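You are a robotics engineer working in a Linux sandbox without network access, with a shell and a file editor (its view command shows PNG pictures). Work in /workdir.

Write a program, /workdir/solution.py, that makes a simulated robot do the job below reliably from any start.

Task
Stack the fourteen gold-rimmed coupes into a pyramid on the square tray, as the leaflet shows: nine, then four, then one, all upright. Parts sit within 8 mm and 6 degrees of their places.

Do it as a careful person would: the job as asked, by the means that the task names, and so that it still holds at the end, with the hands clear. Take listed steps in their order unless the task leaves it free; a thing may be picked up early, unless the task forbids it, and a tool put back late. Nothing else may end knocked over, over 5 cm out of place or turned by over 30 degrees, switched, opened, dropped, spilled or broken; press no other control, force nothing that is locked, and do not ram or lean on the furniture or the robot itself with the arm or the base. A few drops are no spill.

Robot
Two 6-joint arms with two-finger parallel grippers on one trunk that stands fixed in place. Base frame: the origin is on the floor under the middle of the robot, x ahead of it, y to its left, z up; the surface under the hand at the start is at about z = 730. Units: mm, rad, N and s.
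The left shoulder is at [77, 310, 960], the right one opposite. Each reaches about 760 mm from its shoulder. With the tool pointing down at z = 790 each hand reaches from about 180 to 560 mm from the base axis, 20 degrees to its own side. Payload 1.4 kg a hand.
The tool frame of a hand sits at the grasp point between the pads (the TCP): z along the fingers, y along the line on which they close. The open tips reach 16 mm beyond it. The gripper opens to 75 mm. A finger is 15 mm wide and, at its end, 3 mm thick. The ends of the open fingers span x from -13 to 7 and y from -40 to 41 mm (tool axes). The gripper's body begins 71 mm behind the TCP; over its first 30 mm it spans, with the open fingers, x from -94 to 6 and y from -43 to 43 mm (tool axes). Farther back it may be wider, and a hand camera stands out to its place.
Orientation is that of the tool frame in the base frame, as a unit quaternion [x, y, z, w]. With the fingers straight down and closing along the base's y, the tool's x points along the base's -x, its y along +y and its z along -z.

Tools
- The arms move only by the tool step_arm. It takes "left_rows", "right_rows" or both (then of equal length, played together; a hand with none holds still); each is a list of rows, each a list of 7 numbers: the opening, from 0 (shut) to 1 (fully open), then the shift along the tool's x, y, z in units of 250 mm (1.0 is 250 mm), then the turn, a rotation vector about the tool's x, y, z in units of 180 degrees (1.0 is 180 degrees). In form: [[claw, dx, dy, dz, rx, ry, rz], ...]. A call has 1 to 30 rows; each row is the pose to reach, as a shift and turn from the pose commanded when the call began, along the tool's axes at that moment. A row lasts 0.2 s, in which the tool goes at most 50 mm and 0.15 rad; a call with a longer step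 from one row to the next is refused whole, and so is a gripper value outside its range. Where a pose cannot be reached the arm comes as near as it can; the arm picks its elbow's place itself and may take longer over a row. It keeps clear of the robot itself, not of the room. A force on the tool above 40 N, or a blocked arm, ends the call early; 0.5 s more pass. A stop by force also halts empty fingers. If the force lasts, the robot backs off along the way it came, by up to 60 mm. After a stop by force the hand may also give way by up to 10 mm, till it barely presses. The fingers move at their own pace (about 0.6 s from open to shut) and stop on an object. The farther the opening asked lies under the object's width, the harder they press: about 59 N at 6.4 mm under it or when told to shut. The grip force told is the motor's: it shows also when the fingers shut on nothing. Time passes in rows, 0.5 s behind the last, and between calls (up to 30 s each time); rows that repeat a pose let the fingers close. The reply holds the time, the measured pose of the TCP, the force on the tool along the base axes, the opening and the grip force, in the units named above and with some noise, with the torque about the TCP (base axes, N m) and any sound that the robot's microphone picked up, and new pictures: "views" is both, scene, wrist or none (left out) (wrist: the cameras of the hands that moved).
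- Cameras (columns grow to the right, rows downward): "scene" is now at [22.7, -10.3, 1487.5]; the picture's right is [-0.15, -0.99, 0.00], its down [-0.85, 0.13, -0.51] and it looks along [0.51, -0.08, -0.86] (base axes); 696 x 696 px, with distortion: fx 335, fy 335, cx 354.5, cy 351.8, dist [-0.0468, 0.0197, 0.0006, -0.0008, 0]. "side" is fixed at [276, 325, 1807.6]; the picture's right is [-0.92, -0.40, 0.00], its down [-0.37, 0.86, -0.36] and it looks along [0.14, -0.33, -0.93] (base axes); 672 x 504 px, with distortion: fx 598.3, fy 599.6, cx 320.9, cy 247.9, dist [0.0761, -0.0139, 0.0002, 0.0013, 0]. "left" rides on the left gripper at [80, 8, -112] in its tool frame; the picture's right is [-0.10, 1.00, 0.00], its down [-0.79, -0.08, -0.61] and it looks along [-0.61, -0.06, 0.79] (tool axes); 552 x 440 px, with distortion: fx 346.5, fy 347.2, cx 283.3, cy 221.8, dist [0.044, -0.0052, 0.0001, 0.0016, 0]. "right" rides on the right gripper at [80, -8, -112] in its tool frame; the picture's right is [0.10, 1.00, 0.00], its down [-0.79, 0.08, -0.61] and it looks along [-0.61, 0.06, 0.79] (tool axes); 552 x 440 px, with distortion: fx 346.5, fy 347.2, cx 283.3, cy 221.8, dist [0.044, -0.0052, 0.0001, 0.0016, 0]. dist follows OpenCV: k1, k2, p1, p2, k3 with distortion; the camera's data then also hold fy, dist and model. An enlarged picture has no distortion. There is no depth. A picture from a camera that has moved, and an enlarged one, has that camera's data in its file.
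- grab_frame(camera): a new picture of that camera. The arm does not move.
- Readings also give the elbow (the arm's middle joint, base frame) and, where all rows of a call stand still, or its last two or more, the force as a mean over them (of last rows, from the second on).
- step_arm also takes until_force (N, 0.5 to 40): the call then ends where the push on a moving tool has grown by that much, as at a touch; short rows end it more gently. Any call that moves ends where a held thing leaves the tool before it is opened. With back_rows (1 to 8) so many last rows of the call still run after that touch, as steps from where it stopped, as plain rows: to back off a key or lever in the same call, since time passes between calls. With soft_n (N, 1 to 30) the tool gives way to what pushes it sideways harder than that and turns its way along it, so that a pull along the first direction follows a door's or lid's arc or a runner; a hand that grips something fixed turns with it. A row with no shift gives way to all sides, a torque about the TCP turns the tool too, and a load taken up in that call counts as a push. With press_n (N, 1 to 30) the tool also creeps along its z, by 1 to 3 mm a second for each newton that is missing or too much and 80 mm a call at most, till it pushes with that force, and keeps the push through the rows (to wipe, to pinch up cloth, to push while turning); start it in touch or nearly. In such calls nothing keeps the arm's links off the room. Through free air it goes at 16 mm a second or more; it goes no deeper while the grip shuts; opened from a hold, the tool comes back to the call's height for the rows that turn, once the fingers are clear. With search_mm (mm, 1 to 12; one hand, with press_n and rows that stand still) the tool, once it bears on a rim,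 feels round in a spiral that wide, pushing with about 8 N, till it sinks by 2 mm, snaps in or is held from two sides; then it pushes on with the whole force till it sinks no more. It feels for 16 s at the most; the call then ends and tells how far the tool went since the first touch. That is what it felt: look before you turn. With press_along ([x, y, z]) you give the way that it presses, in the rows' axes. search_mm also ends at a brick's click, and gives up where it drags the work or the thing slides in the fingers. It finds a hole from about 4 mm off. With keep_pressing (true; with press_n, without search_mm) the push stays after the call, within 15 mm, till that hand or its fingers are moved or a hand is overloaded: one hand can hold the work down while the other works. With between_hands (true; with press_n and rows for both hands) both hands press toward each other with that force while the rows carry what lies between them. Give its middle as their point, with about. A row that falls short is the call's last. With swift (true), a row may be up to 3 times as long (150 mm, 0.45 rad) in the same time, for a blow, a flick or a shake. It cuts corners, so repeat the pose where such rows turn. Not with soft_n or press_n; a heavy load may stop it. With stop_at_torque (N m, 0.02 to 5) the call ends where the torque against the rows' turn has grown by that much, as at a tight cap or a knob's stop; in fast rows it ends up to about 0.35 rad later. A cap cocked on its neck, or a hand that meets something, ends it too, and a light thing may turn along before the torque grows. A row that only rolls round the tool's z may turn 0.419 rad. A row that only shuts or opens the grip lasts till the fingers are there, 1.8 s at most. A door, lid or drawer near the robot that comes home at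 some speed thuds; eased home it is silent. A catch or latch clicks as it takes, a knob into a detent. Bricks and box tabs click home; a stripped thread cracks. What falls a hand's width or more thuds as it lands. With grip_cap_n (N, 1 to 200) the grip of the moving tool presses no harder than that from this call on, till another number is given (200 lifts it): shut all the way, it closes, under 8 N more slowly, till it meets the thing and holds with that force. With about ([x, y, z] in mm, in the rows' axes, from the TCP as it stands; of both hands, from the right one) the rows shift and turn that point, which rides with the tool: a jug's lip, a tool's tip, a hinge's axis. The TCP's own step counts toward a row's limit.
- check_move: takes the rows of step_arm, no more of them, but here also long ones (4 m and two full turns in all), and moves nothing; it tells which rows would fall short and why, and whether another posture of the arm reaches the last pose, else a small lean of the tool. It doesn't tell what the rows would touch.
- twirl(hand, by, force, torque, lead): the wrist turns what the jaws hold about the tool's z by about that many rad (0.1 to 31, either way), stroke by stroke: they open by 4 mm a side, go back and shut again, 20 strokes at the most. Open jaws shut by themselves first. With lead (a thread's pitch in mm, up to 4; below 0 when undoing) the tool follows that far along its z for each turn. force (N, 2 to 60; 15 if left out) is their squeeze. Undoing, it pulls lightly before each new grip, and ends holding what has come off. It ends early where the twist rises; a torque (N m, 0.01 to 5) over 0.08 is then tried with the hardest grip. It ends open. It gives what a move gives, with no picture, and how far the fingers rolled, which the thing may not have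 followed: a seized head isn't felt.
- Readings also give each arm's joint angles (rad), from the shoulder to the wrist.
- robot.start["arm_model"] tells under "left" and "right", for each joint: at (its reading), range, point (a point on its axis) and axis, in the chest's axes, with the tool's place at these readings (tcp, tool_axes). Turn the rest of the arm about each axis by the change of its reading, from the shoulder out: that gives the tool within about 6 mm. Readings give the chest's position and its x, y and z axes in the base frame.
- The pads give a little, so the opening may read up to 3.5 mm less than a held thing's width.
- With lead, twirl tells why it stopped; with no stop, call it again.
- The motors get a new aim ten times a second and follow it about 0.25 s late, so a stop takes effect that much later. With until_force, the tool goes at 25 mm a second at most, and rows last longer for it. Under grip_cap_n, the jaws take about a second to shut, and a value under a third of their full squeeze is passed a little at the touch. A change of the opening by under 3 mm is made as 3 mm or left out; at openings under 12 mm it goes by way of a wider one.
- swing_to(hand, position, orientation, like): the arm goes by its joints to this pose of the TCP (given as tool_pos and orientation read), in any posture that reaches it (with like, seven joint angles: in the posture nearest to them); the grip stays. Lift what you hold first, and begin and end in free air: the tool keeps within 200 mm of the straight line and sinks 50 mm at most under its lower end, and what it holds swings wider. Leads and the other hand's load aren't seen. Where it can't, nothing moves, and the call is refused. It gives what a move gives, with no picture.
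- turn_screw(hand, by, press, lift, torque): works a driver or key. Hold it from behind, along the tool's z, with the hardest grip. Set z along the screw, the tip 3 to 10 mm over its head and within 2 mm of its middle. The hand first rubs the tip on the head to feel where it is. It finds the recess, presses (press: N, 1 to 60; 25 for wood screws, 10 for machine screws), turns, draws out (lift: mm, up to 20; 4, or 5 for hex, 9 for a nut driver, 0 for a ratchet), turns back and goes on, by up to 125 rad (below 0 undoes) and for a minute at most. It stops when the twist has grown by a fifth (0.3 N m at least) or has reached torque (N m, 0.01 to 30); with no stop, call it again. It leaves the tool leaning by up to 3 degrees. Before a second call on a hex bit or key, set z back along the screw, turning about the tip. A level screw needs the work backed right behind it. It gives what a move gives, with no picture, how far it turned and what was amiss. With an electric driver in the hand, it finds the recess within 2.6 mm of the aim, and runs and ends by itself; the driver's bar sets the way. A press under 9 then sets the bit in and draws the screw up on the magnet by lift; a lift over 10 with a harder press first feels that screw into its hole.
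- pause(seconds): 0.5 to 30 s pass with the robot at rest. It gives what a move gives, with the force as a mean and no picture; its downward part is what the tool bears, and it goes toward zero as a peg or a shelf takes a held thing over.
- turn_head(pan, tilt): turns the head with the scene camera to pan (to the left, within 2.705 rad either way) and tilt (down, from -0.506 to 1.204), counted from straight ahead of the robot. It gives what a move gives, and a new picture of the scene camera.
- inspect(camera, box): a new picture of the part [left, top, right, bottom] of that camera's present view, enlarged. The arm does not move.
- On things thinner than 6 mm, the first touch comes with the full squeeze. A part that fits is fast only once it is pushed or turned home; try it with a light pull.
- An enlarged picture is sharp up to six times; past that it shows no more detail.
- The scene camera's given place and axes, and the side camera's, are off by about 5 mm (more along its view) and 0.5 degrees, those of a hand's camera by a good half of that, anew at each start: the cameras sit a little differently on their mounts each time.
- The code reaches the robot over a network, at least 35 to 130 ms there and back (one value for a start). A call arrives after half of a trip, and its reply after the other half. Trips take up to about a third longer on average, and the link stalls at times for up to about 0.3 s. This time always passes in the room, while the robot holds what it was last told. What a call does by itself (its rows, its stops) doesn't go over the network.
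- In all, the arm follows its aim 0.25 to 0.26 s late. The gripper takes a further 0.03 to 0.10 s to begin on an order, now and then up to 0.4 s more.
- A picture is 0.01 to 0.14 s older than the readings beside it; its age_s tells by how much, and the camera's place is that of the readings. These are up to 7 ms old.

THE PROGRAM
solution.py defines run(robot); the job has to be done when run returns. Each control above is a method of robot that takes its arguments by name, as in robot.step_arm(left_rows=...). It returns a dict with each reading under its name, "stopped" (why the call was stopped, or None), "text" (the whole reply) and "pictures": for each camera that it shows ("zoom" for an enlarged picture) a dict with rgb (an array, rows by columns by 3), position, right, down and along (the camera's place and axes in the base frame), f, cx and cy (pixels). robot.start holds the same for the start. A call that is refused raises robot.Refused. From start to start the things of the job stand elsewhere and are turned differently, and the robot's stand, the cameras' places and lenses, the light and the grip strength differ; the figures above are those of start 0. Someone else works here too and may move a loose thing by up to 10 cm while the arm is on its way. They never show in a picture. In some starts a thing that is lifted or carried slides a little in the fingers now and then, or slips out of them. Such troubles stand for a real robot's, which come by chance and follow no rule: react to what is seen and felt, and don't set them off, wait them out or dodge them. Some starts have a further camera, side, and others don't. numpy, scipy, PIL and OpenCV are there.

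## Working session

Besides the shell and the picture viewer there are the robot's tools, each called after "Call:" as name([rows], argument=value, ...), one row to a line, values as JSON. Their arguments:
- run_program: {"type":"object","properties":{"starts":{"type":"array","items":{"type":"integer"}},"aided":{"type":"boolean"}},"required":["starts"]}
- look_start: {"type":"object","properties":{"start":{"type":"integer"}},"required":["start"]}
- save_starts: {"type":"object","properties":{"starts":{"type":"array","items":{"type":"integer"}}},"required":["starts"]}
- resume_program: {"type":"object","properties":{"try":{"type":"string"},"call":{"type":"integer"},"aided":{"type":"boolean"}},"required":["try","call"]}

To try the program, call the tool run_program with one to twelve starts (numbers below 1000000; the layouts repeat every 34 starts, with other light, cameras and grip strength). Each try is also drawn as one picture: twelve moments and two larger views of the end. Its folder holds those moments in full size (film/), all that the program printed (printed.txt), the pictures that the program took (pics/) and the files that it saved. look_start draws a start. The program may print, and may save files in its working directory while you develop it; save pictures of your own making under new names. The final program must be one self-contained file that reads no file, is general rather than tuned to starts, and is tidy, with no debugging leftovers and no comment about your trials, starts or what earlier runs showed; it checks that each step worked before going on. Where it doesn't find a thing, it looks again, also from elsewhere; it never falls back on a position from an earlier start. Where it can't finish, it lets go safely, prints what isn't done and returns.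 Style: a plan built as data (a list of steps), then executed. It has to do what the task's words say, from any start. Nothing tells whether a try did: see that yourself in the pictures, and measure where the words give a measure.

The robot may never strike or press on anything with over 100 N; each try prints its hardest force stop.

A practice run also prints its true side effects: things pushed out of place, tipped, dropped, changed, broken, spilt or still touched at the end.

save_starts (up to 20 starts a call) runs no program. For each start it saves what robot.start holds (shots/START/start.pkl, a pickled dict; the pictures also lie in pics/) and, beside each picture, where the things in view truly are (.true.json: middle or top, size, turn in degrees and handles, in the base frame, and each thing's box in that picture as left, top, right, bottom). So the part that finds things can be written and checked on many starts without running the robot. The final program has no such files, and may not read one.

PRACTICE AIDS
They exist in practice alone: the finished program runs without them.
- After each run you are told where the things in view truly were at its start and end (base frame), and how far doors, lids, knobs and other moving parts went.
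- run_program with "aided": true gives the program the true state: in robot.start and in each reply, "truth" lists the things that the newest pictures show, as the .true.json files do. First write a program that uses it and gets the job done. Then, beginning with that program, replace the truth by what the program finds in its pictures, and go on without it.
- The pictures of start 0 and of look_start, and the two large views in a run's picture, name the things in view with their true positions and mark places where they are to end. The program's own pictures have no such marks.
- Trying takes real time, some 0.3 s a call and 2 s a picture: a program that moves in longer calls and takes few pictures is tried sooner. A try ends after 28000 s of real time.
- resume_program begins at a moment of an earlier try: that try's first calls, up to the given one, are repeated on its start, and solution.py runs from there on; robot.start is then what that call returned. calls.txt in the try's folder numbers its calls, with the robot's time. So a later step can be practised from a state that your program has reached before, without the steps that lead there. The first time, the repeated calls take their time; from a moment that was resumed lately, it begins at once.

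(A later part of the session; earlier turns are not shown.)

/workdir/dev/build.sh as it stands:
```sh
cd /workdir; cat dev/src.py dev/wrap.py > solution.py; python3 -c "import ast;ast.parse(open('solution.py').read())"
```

```bash
cd /workdir && sh dev/build.sh; for s in 14 15 16 21 22; do echo "=== $s"; grep -n "INJECT\|RIGHTING\|TURNING\|TROUBLE\|fallen?" runs/017_start$s/log.txt | cut -c1-170 | awk '{k=$0; sub(/^[0-9]+:[ 0-9.]*/,"",k); print}' | grep -v "fallen?" | head -24; done; cat dev/wrap.py
```

```text
=== 14
118:[82 147s] TROUBLE deliver the coupe slid in the fingers 59.5
136:[94 164s] TROUBLE set a coupe: back row, right the coupe slid in the fingers
240:[146 266s] INJECT [343.25 236.21 730.15] -62.86
249:[174 284s] TROUBLE set a coupe: middle row, left tipped on purpose
367:[275 429s] INJECT [ 440.39 -297.86  730.15] 106.77
375:[304 452s] TROUBLE set a coupe: front row, middle tipped on purpose
668:[525 766s] INJECT [ 569.21 -318.9   730.15] 127.31
680:[558 790s] TROUBLE set a coupe: second layer, back right tipped on purpose
734:[604 860s] RIGHTING right [-0.64  0.   -0.77] [ 389.97 -359.4   761.  ] 171.72 [ 389.64 -379.71  816.65] 46.41
766:[620 901s] TROUBLE deliver the right arm stopped: it fell short 58.8
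788:[656 941s] TROUBLE set a coupe: second layer, front left the right arm stopped: it fell short
790:[657 941s] RIGHTING right [-0.64  0.   -0.77] [ 393.27 -361.6   761.04] 172.09 [ 389.54 -379.76  816.65] 46.4
823:[673 982s] TROUBLE deliver the right arm stopped: it fell short 59.2
846:[709 1023s] TROUBLE set a coupe: second layer, front left the right arm stopped: it fell short
848:[710 1023s] RIGHTING right [-0.64  0.   -0.77] [ 393.91 -362.19  760.92] 173.29 [ 389.59 -379.78  816.65] 46.4
880:[726 1065s] TROUBLE deliver the right arm stopped: it fell short 58.8
906:[764 1108s] TROUBLE set a coupe: second layer, front left the right arm stopped: it fell short
908:[765 1108s] RIGHTING right [-0.64  0.   -0.77] [ 395.61 -364.66  761.01] 174.08 [ 389.55 -379.78  816.65] 46.4
935:[779 1147s] TROUBLE deliver the right arm stopped: it fell short 58.8
957:[815 1186s] TROUBLE set a coupe: second layer, front left the right arm stopped: it fell short
959:[816 1186s] RIGHTING right [-0.64  0.   -0.77] [ 398.05 -367.    761.02] 174.35 [ 389.65 -379.7   816.65] 46.41
988:[831 1225s] TROUBLE deliver the right arm stopped: it fell short 58.8
1010:[867 1264s] TROUBLE set a coupe: second layer, front left the right arm stopped: it fell short
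1012:[868 1264s] RIGHTING right [-0.64  0.   -0.77] [ 401.21 -367.23  761.02] 174.11 [ 389.48 -379.81  816.65] 46.39
=== 15
31:[41 68s] TROUBLE set a coupe: back row, middle the coupe is not where it was
234:[148 284s] INJECT [ 328.57 -368.88  732.24] -57.82
238:[161 291s] TROUBLE set a coupe: middle row, right tipped on purpose
341:[226 406s] INJECT [454.36 205.43 732.24] -66.55
346:[240 415s] TROUBLE set a coupe: front row, left tipped on purpose
352:[245 415s] TURNING left [ 1.    0.   -0.07] [519.49 136.22 763.25] -53.74 [436.98 188.12 763.24] -76.54
392:[299 478s] RIGHTING left [ 0.79  0.   -0.62] [435.31 186.52 763.15] -76.07 [435.83 187.76 818.74] -61.63
423:[323 516s] TROUBLE set a coupe: front row, left the left arm stopped: it fell short
425:[324 516s] RIGHTING left [ 0.79  0.   -0.62] [432.16 188.16 763.24] -76.48 [437.06 188.1  818.74] -61.53
557:[411 652s] TURNING right [0.81 0.   0.59] [ 384.99 -434.36  763.23] -58.59 [ 392.91 -340.93  763.24] 23.0
577:[436 692s] RIGHTING right [ 0.89  0.   -0.45] [ 392.27 -335.29  763.26] 23.59 [ 392.91 -340.93  818.74] 23.0
595:[445 720s] TROUBLE deliver the right arm stopped: stopped in row 8 (right hand): the held thing left the tool; the commanded pose is now the measured one 11.2
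607:[491 756s] TROUBLE set a coupe: second layer, back left the right arm stopped: stopped in row 8 (right hand): the held thing left the tool; the commanded pose is now 
620:[498 779s] INJECT [549.31 237.31 732.24] -102.83
635:[549 817s] TROUBLE set a coupe: second layer, back left tipped on purpose
707:[619 923s] INJECT [ 574.9  -391.77  732.24] 87.98
723:[667 961s] TROUBLE set a coupe: second layer, back right tipped on purpose
789:[736 1062s] INJECT [ 452.66 -453.06  732.24] 83.83
808:[783 1101s] TROUBLE set a coupe: second layer, front left tipped on purpose
810:[784 1101s] RIGHTING right [-0.64  0.   -0.77] [ 368.83 -387.46  762.8 ] 115.36 [ 396.45 -421.75  818.74] -94.89
923:[943 1298s] TROUBLE set a coupe: second layer, front right no coupe can be brought there
939:[985 1342s] TROUBLE set a coupe: second layer, front right no coupe can be brought there
953:[1025 1385s] TROUBLE set a coupe: second layer, front right no coupe can be brought there
969:[1067 1429s] TROUBLE set a coupe: second layer, front right no coupe can be brought there
=== 16
110:[82 149s] TROUBLE set a coupe: back row, right the coupe is not where it was
536:[293 558s] INJECT [619.27 219.84 730.89] 143.16
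540:[305 567s] TROUBLE set a coupe: second layer, front left tipped on purpose
542:[306 567s] RIGHTING left [-0.64  0.   -0.77] [515.4  221.33 761.53] 151.0 [502.69 210.8  817.39] -116.39
653:[359 684s] INJECT [ 398.02 -353.92  730.89] -1.55
657:[371 692s] TROUBLE set a coupe: second layer, front right tipped on purpose
665:[378 692s] TURNING right [ 1.    0.   -0.07] [ 498.61 -374.71  762.02] -6.07 [ 505.02 -396.63  761.89] 77.76
693:[402 742s] RIGHTING right [-0.64  0.   -0.77] [ 492.21 -392.87  761.52] 78.56 [ 505.12 -396.62  817.39] -102.24
776:[445 842s] INJECT [ 357.89 -469.9   730.89] -73.17
792:[488 877s] TROUBLE set a coupe: top tipped on purpose
808:[530 915s] TROUBLE set a coupe: top no coupe can be brought there
824:[572 954s] TROUBLE set a coupe: top no coupe can be brought there
838:[612 994s] TROUBLE set a coupe: top no coupe can be brought there
852:[652 1033s] TROUBLE set a coupe: top no coupe can be brought there
868:[694 1072s] TROUBLE set a coupe: top no coupe can be brought there
883:[735 1110s] TROUBLE set a coupe: top no coupe can be brought there
898:[776 1149s] TROUBLE set a coupe: top no coupe can be brought there
=== 21
285:[161 301s] INJECT [ 357.8  -219.07  734.57] 20.61
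289:[174 309s] TROUBLE set a coupe: middle row, right tipped on purpose
296:[180 309s] TURNING right [0.94 0.   0.34] [ 457.57 -184.73  765.77] 19.54 [ 324.42 -189.59  765.57] 52.64
328:[228 370s] RIGHTING right [ 0.89  0.   -0.45] [ 324.   -192.7   765.55] 54.04 [ 322.76 -192.87  821.07] 67.16
595:[366 650s] INJECT [ 462.76 -316.52  734.57] -87.74
598:[373 658s] TROUBLE set a coupe: second layer, back right tipped on purpose
658:[403 719s] INJECT [540.62 376.81 734.57] 78.79
669:[445 756s] TROUBLE set a coupe: second layer, front left tipped on purpose
736:[511 859s] INJECT [ 543.43 -436.49  734.57] -125.23
751:[554 896s] TROUBLE set a coupe: second layer, front right tipped on purpose
760:[562 896s] TURNING right [-1.    0.   -0.07] [ 280.79 -212.39  765.14] -163.64 [ 314.47 -270.07  765.57] -113.31
816:[626 976s] RIGHTING right [-0.64  0.   -0.77] [ 312.64 -267.88  765.61] -113.02 [ 315.88 -270.25  821.07] 66.61
902:[700 1065s] TROUBLE set a coupe: front row, middle the right arm stopped: it fell short
929:[759 1122s] TROUBLE set a coupe: front row, middle the coupe is not where it was
957:[819 1180s] TROUBLE set a coupe: front row, middle the coupe is not where it was
982:[876 1240s] TROUBLE set a coupe: front row, middle the coupe is not where it was
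1008:[934 1300s] TROUBLE set a coupe: front row, middle the coupe is not where it was
1035:[992 1362s] TROUBLE set a coupe: front row, middle the coupe is not where it was
1099:[1091 1486s] TROUBLE set a coupe: top no coupe can be brought there
1114:[1134 1531s] TROUBLE set a coupe: top no coupe can be brought there
1128:[1176 1576s] TROUBLE set a coupe: top no coupe can be brought there
1141:[1217 1620s] TROUBLE set a coupe: top no coupe can be brought there
1156:[1260 1666s] TROUBLE set a coupe: top no coupe can be brought there
1168:[1300 1710s] TROUBLE set a coupe: top no coupe can be brought there
=== 22
345:[202 373s] INJECT [ 338.78 -374.11  734.97] 64.77
349:[215 381s] TROUBLE set a coupe: front row, right tipped on purpose
356:[221 381s] TURNING right [0.94 0.   0.34] [ 373.94 -297.75  765.95] 53.85 [ 309.24 -307.36  765.97] 58.29
386:[246 420s] RIGHTING right [ 0.79  0.   -0.62] [ 299.58 -303.18  765.95] 58.34 [ 309.27 -307.38  821.47] 58.29
408:[264 449s] TROUBLE set a coupe: front row, right the right arm stopped: it fell short
410:[265 449s] RIGHTING right [ 0.79  0.   -0.62] [ 291.83 -305.58  765.93] 56.78 [ 309.26 -307.31  821.47] 58.3
566:[339 601s] INJECT [ 445.65 -350.67  734.97] 104.65
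578:[385 634s] TROUBLE set a coupe: second layer, back right tipped on purpose
644:[454 731s] INJECT [482.53 322.58 734.97] -101.12
654:[495 767s] TROUBLE set a coupe: second layer, front left tipped on purpose
707:[584 876s] TROUBLE set a coupe: second layer, front right no coupe can be brought there
717:[620 913s] TROUBLE set a coupe: second layer, front right no coupe can be brought there
727:[656 949s] TROUBLE set a coupe: second layer, front right no coupe can be brought there
736:[691 985s] TROUBLE set a coupe: second layer, front right no coupe can be brought there
746:[727 1021s] TROUBLE set a coupe: second layer, front right no coupe can be brought there
755:[762 1056s] TROUBLE set a coupe: second layer, front right no coupe can be brought there
766:[799 1092s] TROUBLE set a coupe: second layer, front right no coupe can be brought there
775:[834 1128s] TROUBLE set a coupe: second layer, front right no coupe can be brought there


# ======== development recorder
import pickle as _pk, time as _tm, traceback as _tb
np.set_printoptions(precision=2, suppress=True, linewidth=250)
_LOG = None; _N = [0, 0.0]
def note(*a, **k):
    print(f'[{_N[0]} {_N[1]:.0f}s]', *[round(float(x), 2) if isinstance(x, (float, np.floating)) else x for x in a], file=_LOG, flush=True)
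class _Rec:
    def __init__(s, robot):
        s._r = robot; s.start = robot.start; s.Refused = robot.Refused; s.calls = [('start', {}, s._strip(robot.start))]
    def _strip(s, r):
        r = dict(r); r['pictures'] = {c: {k: v for k, v in p.items() if k != 'rgb'} for c, p in (r.get('pictures') or {}).items()}
        return r
    def __getattr__(s, name):
        def f(**k):
            try: r = getattr(s._r, name)(**k)
            except s.Refused as e:
                note('REFUSED', name, e); s.calls.append((name, k, str(e))); raise
            s.calls.append((name, k, s._strip(r))); _N[0] += 1; _N[1] = r.get('clock', _N[1])
            odd = [l for l in r['text'].split('\n') if not l.startswith(('clock', 'left_', 'right_', 'chest', 'head', 'left joints', 'right joints')) and 'times; it has' not in l and l.strip()]
            if odd: note('TEXT', name, odd)
            return r
        return f
_run = run
def run(robot):
    global _LOG
    _LOG = open('log.txt', 'w'); rec = _Rec(robot); t = _tm.time()
    try:
        _run(rec)
    finally:
        _pk.dump(rec.calls, open('calls.pkl', 'wb')); print('real', round(_tm.time() - t), 'cpu', round(_tm.process_time()))
```

```bash
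cd /workdir && grep -c INJECT solution.py; sed -n 734,790p runs/017_start14/log.txt | cut -c1-230
```

```text
0
[604 860s] RIGHTING right [-0.64  0.   -0.77] [ 389.97 -359.4   761.  ] 171.72 [ 389.64 -379.71  816.65] 46.41
[605 872s]    locate 1 72 1.0 [ 1.92 -0.41 -0.26] [-0.07 -0.32 -0.19]
[605 872s]    rim 1.0 [ 0.03 -0.02 -0.11] [-0.21  0.21 -0.18]
[605 872s]   pick 52.0 [-2.45  0.44  1.51] [0.1  0.2  0.13] [-0.1  -0.01  0.06]
[606 874s]    locate 1 72 1.0 [ 0.56 -0.48  0.04] [ 0.02  0.48 -0.24]
[606 874s]    rim 1.0 [ 0.23 -0.03 -0.15] [-0.37 -1.11 -0.31]
[606 874s]   pick 32 [ 3.1   0.54 -3.45] [ 0.05 -0.37  0.17] [-0.37  0.    0.  ]
[607 876s]    locate 1 72 1.0 [ 0.67 -0.12 -0.29] [ 0.02  0.3  -0.23]
[607 876s]    rim 1.0 [-0.05 -0.01  0.  ] [-0.37 -0.73 -0.32]
[607 876s]   pick 32 [0.95 0.1  0.37] [-0.14 -0.28 -0.27] [-0.33 -0.01  0.04]
[608 878s]    locate 1 72 1.0 [ 0.74 -0.66 -0.08] [0.04 0.22 0.14]
[608 878s]    rim 1.0 [-0.02  0.14  0.2 ] [ 0.54 -0.89  0.45]
[608 878s]   pick 0 [-2.09  0.65  1.12] [-0.04  0.38 -0.18] [-0.16  0.1  -0.08]
[610 880s]   width 58.8
[611 883s]    held 0.94 [-0.13 -0.73  0.19] [ 0.07 -1.05  0.03] 1.45
[611 883s]   carry [-6.    0.56 -5.37] 86.3 held [ 4.23 -0.06 -4.78] 58.8
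[612 888s]    held 1.0 [ 0.13 -0.11 -0.02] [-0.3  -0.28 -0.27] 1.45
[612 888s]   carry [0.54 1.25 3.46] 2.86 held [ 4.37 -0.16 -4.8 ] 58.8
[613 890s]    held 1.0 [-0.01  0.01  0.02] [-0.12 -0.   -0.1 ] 1.45
[613 890s]   lower 16 [-0.52  0.43 17.43] [ 0.59 -0.12  0.24] held [ 4.36 -0.16 -4.79] lag [-0.13  1.33 -1.24]
[614 892s]    held 1.0 [ 0.02 -0.01 -0.03] [-0.02 -0.03 -0.02] 1.45
[614 892s]   lower 4.5 [-0.36 -0.98  7.11] [-0.06  0.84  0.16] held [ 4.38 -0.16 -4.81] lag [0.17 0.31 1.29]
[615 894s]    held 1.0 [ 0.06 -0.   -0.01] [-0.01 -0.68 -0.01] 1.44
[615 894s]   lower 4.5 [-1.76  0.34  6.75] [-0.02  0.02  0.37] held [ 4.43 -0.17 -4.82] lag [-1.33 -0.8   3.5 ]
[616 895s]    held 1.0 [ 0.05 -0.   -0.03] [ 0.   -0.21  0.  ] 1.44
[616 895s]   lower 4.5 [-1.03  0.    6.72] [-0.1  -0.27  0.29] held [ 4.48 -0.17 -4.85] lag [-1.99 -1.55  5.65]
[617 897s]    held 1.0 [ 0.04  0.01 -0.01] [ 0.04 -0.59  0.03] 1.43
[617 897s]   lower -1 [-0.22 -0.47  6.44] [ 0.25  0.   -0.  ] held [ 4.53 -0.16 -4.86] lag [-1.87 -2.07 12.88]
[618 898s]    held 1.0 [ 0.07  0.01 -0.03] [ 0.02 -0.82  0.01] 1.41
[618 898s]   lower 0 [-0.19 -0.12  5.81] [-0.05 -0.01  0.09] held [ 4.6  -0.16 -4.88] lag [-2.   -2.35 18.52]
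[619 900s]    held 1.0 [ 0.07 -0.01 -0.02] [-0.08 -0.42 -0.09] 1.41
[619 900s]   lower 4.5 [-0.29 -0.04  5.77] [ 0.07 -0.44  0.09] held [ 4.67 -0.17 -4.9 ] lag [-2.14 -2.57 19.73]
[620 901s] TROUBLE deliver the right arm stopped: it fell short 58.8
[621 903s]    held 1.0 [ 0.18 -0.02 -0.08] [-0.05 -1.4  -0.06] 1.38
[621 903s]   carry [-1.2  -0.64 -4.08] 5.56 held [ 4.84 -0.18 -4.99] 58.8
[622 909s]    held 0.94 [-0.    0.02 -0.02] [-0.12  0.23 -0.12] 1.39
[622 909s]   carry [-4.22  1.99  0.1 ] 90.42 held [ 4.84 -0.16 -5.  ] 58.8
[623 912s]    held 0.94 [ 0.12  0.01 -0.12] [ 0.03 -0.3   0.03] 1.38
[623 912s]   lower 16 [18.31 -1.84  1.64] [-0.23 -0.87 -0.05] held [ 4.96 -0.16 -5.13] lag [-4.74  0.24 -2.14]
[624 915s]    held 0.97 [ 0.    0.02 -0.02] [0.07 0.17 0.07] 1.39
[624 915s]   lower 4.5 [ 3.97 -0.33  1.2 ] [-0.14  0.39 -0.14] held [ 4.96 -0.13 -5.15] lag [-5.76  0.05 -2.76]
[625 916s]    held 0.99 [ 0.06 -0.01 -0.04] [ 0.04 -0.11  0.04] 1.38
[625 916s]   lower -1 [ 1.35  1.06 -1.34] [-0.13 -0.31 -0.02] held [ 5.02 -0.14 -5.19] lag [-4.22  0.93 -0.37]
[631 928s] view_tray 0.41 [-3.46  1.16]
[639 928s] fallen? [ 389.71 -359.74  760.88] 172.12 [(0.88, 1.0), (0.11, 0.29)]
[640 928s] fallen? [472.76 230.66 761.18] -40.27 [(0.13, 0.31), (0.93, 0.57)]
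[641 928s] fallen? [472.64 230.6  761.3 ] -40.26 [(0.13, 0.26), (0.89, 0.57)]
[642 928s] fallen? [ 646.18 -237.82  761.18] -158.32 [(0.29, 0.25), (0.66, 0.18)]
[643 928s] fallen? [ 656.52 -187.64  761.28] -78.37 [(0.82, 0.25), (0.93, 0.24)]
[643 928s] survey loose 1 fallen 1 placed [(1.7, 0.3, 0.2, 0.92), (4.7, 0.7, 0.2, 0.86), (1.3, -2.6, 0.3, 0.94), (0.2, 1.2, 0.4, 0.99), (-0.1, 1.8, 0.5, 1.0), (1.2, -1.3, 0.3, 0.86), (-0.4, -0.4, 0.2, 1.0), (-1.4, 2.8, 0.2, 1.0), 
[647 941s] view_tray 0.42 [ 3.47 -1.23]
[655 941s] fallen? [ 393.27 -361.6   761.04] 172.09 [(0.75, 1.0), (0.12, 0.22)]
[656 941s] fallen? [476.27 229.72 761.17] -40.21 [(0.13, 0.31), (0.93, 0.61)]
[656 941s] survey loose 1 fallen 2 placed [(1.7, 0.3, 0.2, 0.92), (4.7, 0.7, 0.2, 0.86), (1.3, -2.6, 0.3, 0.94), (0.4, 1.1, 0.5, 1.0), (0.2, 1.9, 0.6, 1.0), (1.2, -1.2, 0.2, 0.88), (-0.4, -0.5, 0.3, 1.0), (-1.4, 2.9, 0.3, 1.0), (-
[656 941s] TROUBLE set a coupe: second layer, front left the right arm stopped: it fell short
[657 941s] TEXT check_move ['every row is in reach']
[657 941s] RIGHTING right [-0.64  0.   -0.77] [ 393.27 -361.6   761.04] 172.09 [ 389.54 -379.76  816.65] 46.4
```

```bash
cd /workdir && sed -n 392,424p runs/017_start15/log.txt | cut -c1-200; echo; sed -n 386,409p runs/017_start22/log.txt | cut -c1-200
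```

```text
[299 478s] RIGHTING left [ 0.79  0.   -0.62] [435.31 186.52 763.15] -76.07 [435.83 187.76 818.74] -61.63
[301 491s]    locate 1 72 0.82 [-0.39  0.73  0.83] [-1.03  1.46  0.78]
[301 491s]    rim 0.82 [ 0.91  0.48 -1.81] [-0.36  0.42  0.47]
[301 491s]   pick 52.0 [-1.64 -0.09 -0.29] [ 1.5   0.83 -1.38] [ 0.5  -0.07  2.02]
[302 494s]    locate 7 0 0.0 [0. 0. 0.] [0. 0. 0.]
[302 494s] NOLOCATE 0 0.0
[302 494s]   pick 32 [-0.6   3.14  1.44] [-1.12 -1.23  0.8 ] [ 0.5  -0.07  2.02]
[303 495s]    locate 7 0 0.0 [0. 0. 0.] [0. 0. 0.]
[303 495s] NOLOCATE 0 0.0
[303 495s]   pick 32 [-0.2  -0.34  0.28] [-0.53 -0.41  0.42] [ 0.5  -0.07  2.02]
[304 498s] TEXT step_arm ['the left forearm leant on something, up to 5 N']
[304 498s]    locate 1 0 0.0 [0. 0. 0.] [0. 0. 0.]
[304 498s] NOLOCATE 0 0.0
[304 498s]   pick 0 [ 1.71 -2.88 -6.2 ] [1.35 1.64 0.01] [ 0.5  -0.07  2.02]
[305 499s]    locate 1 0 0.0 [0. 0. 0.] [0. 0. 0.]
[305 499s] NOLOCATE 0 0.0
[305 499s]   pick 0 [ 4.29 -1.9  -1.98] [ 0.7   1.   -0.14] [ 0.5  -0.07  2.02]
[306 501s] TEXT step_arm ['the left forearm leant on something, up to 4 N']
[306 501s]    locate 1 0 0.0 [0. 0. 0.] [0. 0. 0.]
[306 501s] NOLOCATE 0 0.0
[306 501s]   pick 0 [ 4.27 -3.53 -2.32] [ 0.5   0.69 -0.03] [ 0.5  -0.07  2.02]
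[307 502s] TEXT step_arm ['the left forearm leant on something, up to 7 N']
[307 502s]    locate 1 0 0.0 [0. 0. 0.] [0. 0. 0.]
[307 502s] NOLOCATE 0 0.0
[307 502s]   pick 0 [ 3.73 -3.61 -2.57] [0.39 0.58 0.04] [ 0.5  -0.07  2.02]
[308 504s] TEXT step_arm ['the left forearm leant on something, up to 9 N']
[309 506s] TEXT step_arm ['the left forearm leant on something, up to 8 N']
[313 516s] view_tray 0.62 [1.47 0.37]
[322 516s] fallen? [ 384.98 -434.34  763.25] -58.59 [(0.17, 0.35), (0.97, 0.68)]
[323 516s] fallen? [432.16 188.16 763.24] -76.48 [(0.17, 0.19), (0.86, 0.61)]
[323 516s] survey loose 5 fallen 2 placed [(1.9, -0.2, 0.5, 0.85), (4.2, -0.4, 0.3, 0.81), (1.2, -1.4, 0.5, 0.88), (0.7, 0.8, 0.3, 1.0), (-0.1, 1.0, 0.3, 1.0), (0.7, -2.2, 0.4, 0.92), (-0.8, 1.0, 0.1,
[323 516s] TROUBLE set a coupe: front row, left the left arm stopped: it fell short
[324 516s] TEXT check_move ['every row is in reach']

[246 420s] RIGHTING right [ 0.79  0.   -0.62] [ 299.58 -303.18  765.95] 58.34 [ 309.27 -307.38  821.47] 58.29
[247 432s]    locate 1 60 0.75 [ 0.59 -1.07 -1.31] [ 1.1  -1.03 -0.57]
[247 432s]    rim 0.83 [ 0.79 -0.1  -1.52] [ 0.13  0.4  -0.17]
[247 432s]   pick 52.0 [-0.5  -0.05  0.63] [-1.07  1.24  0.61] [0.15 0.08 1.71]
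[248 434s]    locate 1 54 0.75 [-0.72  0.69 -2.6 ] [ 0.43 -0.22 -0.19]
[248 434s]   pick 32 [ 0.59 -0.42 -3.08] [-0.14 -0.07  0.02] [0.15 0.08 1.71]
[249 435s]    locate 1 0 0.0 [0. 0. 0.] [0. 0. 0.]
[249 435s] NOLOCATE 0 0.0
[249 435s]   pick 32 [-0.92 -0.63  1.42] [ 0.09 -0.33 -0.06] [0.15 0.08 1.71]
[250 438s] TEXT step_arm ['the right forearm leant on something, up to 13 N']
[250 438s]    locate 1 0 0.0 [0. 0. 0.] [0. 0. 0.]
[250 438s] NOLOCATE 0 0.0
[250 438s]   pick 0 [ 2.06 10.16 -9.15] [-0.41  3.07  0.13] [0.15 0.08 1.71]
[251 440s] TEXT step_arm ['the right forearm leant on something, up to 12 N']
[251 440s]    locate 1 0 0.0 [0. 0. 0.] [0. 0. 0.]
[251 440s] NOLOCATE 0 0.0
[251 440s]   pick 0 [ 1.39  8.2  -6.84] [-0.5   2.75  0.09] [0.15 0.08 1.71]
[252 441s] TEXT step_arm ['the right forearm leant on something, up to 16 N']
[253 443s] TEXT step_arm ['the right forearm leant on something, up to 15 N']
[255 449s] view_tray 0.51 [0.01 0.06]
[264 449s] fallen? [ 291.83 -305.58  765.93] 56.78 [(0.8, 0.68), (0.21, 0.15)]
[264 449s] survey loose 5 fallen 1 placed [(1.9, 0.3, 0.1, 0.96), (0.8, 1.6, 0.2, 0.89), (1.6, -1.6, 0.2, 0.94), (0.0, -0.2, 0.2, 1.0), (-0.4, 4.4, 0.6, 0.83), (2.1, 1.7, 0.3, 1.0), (-2.6, 1.0, 0.2, 1
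[264 449s] TROUBLE set a coupe: front row, right the right arm stopped: it fell short
[265 449s] TEXT check_move ['every row is in reach']
```

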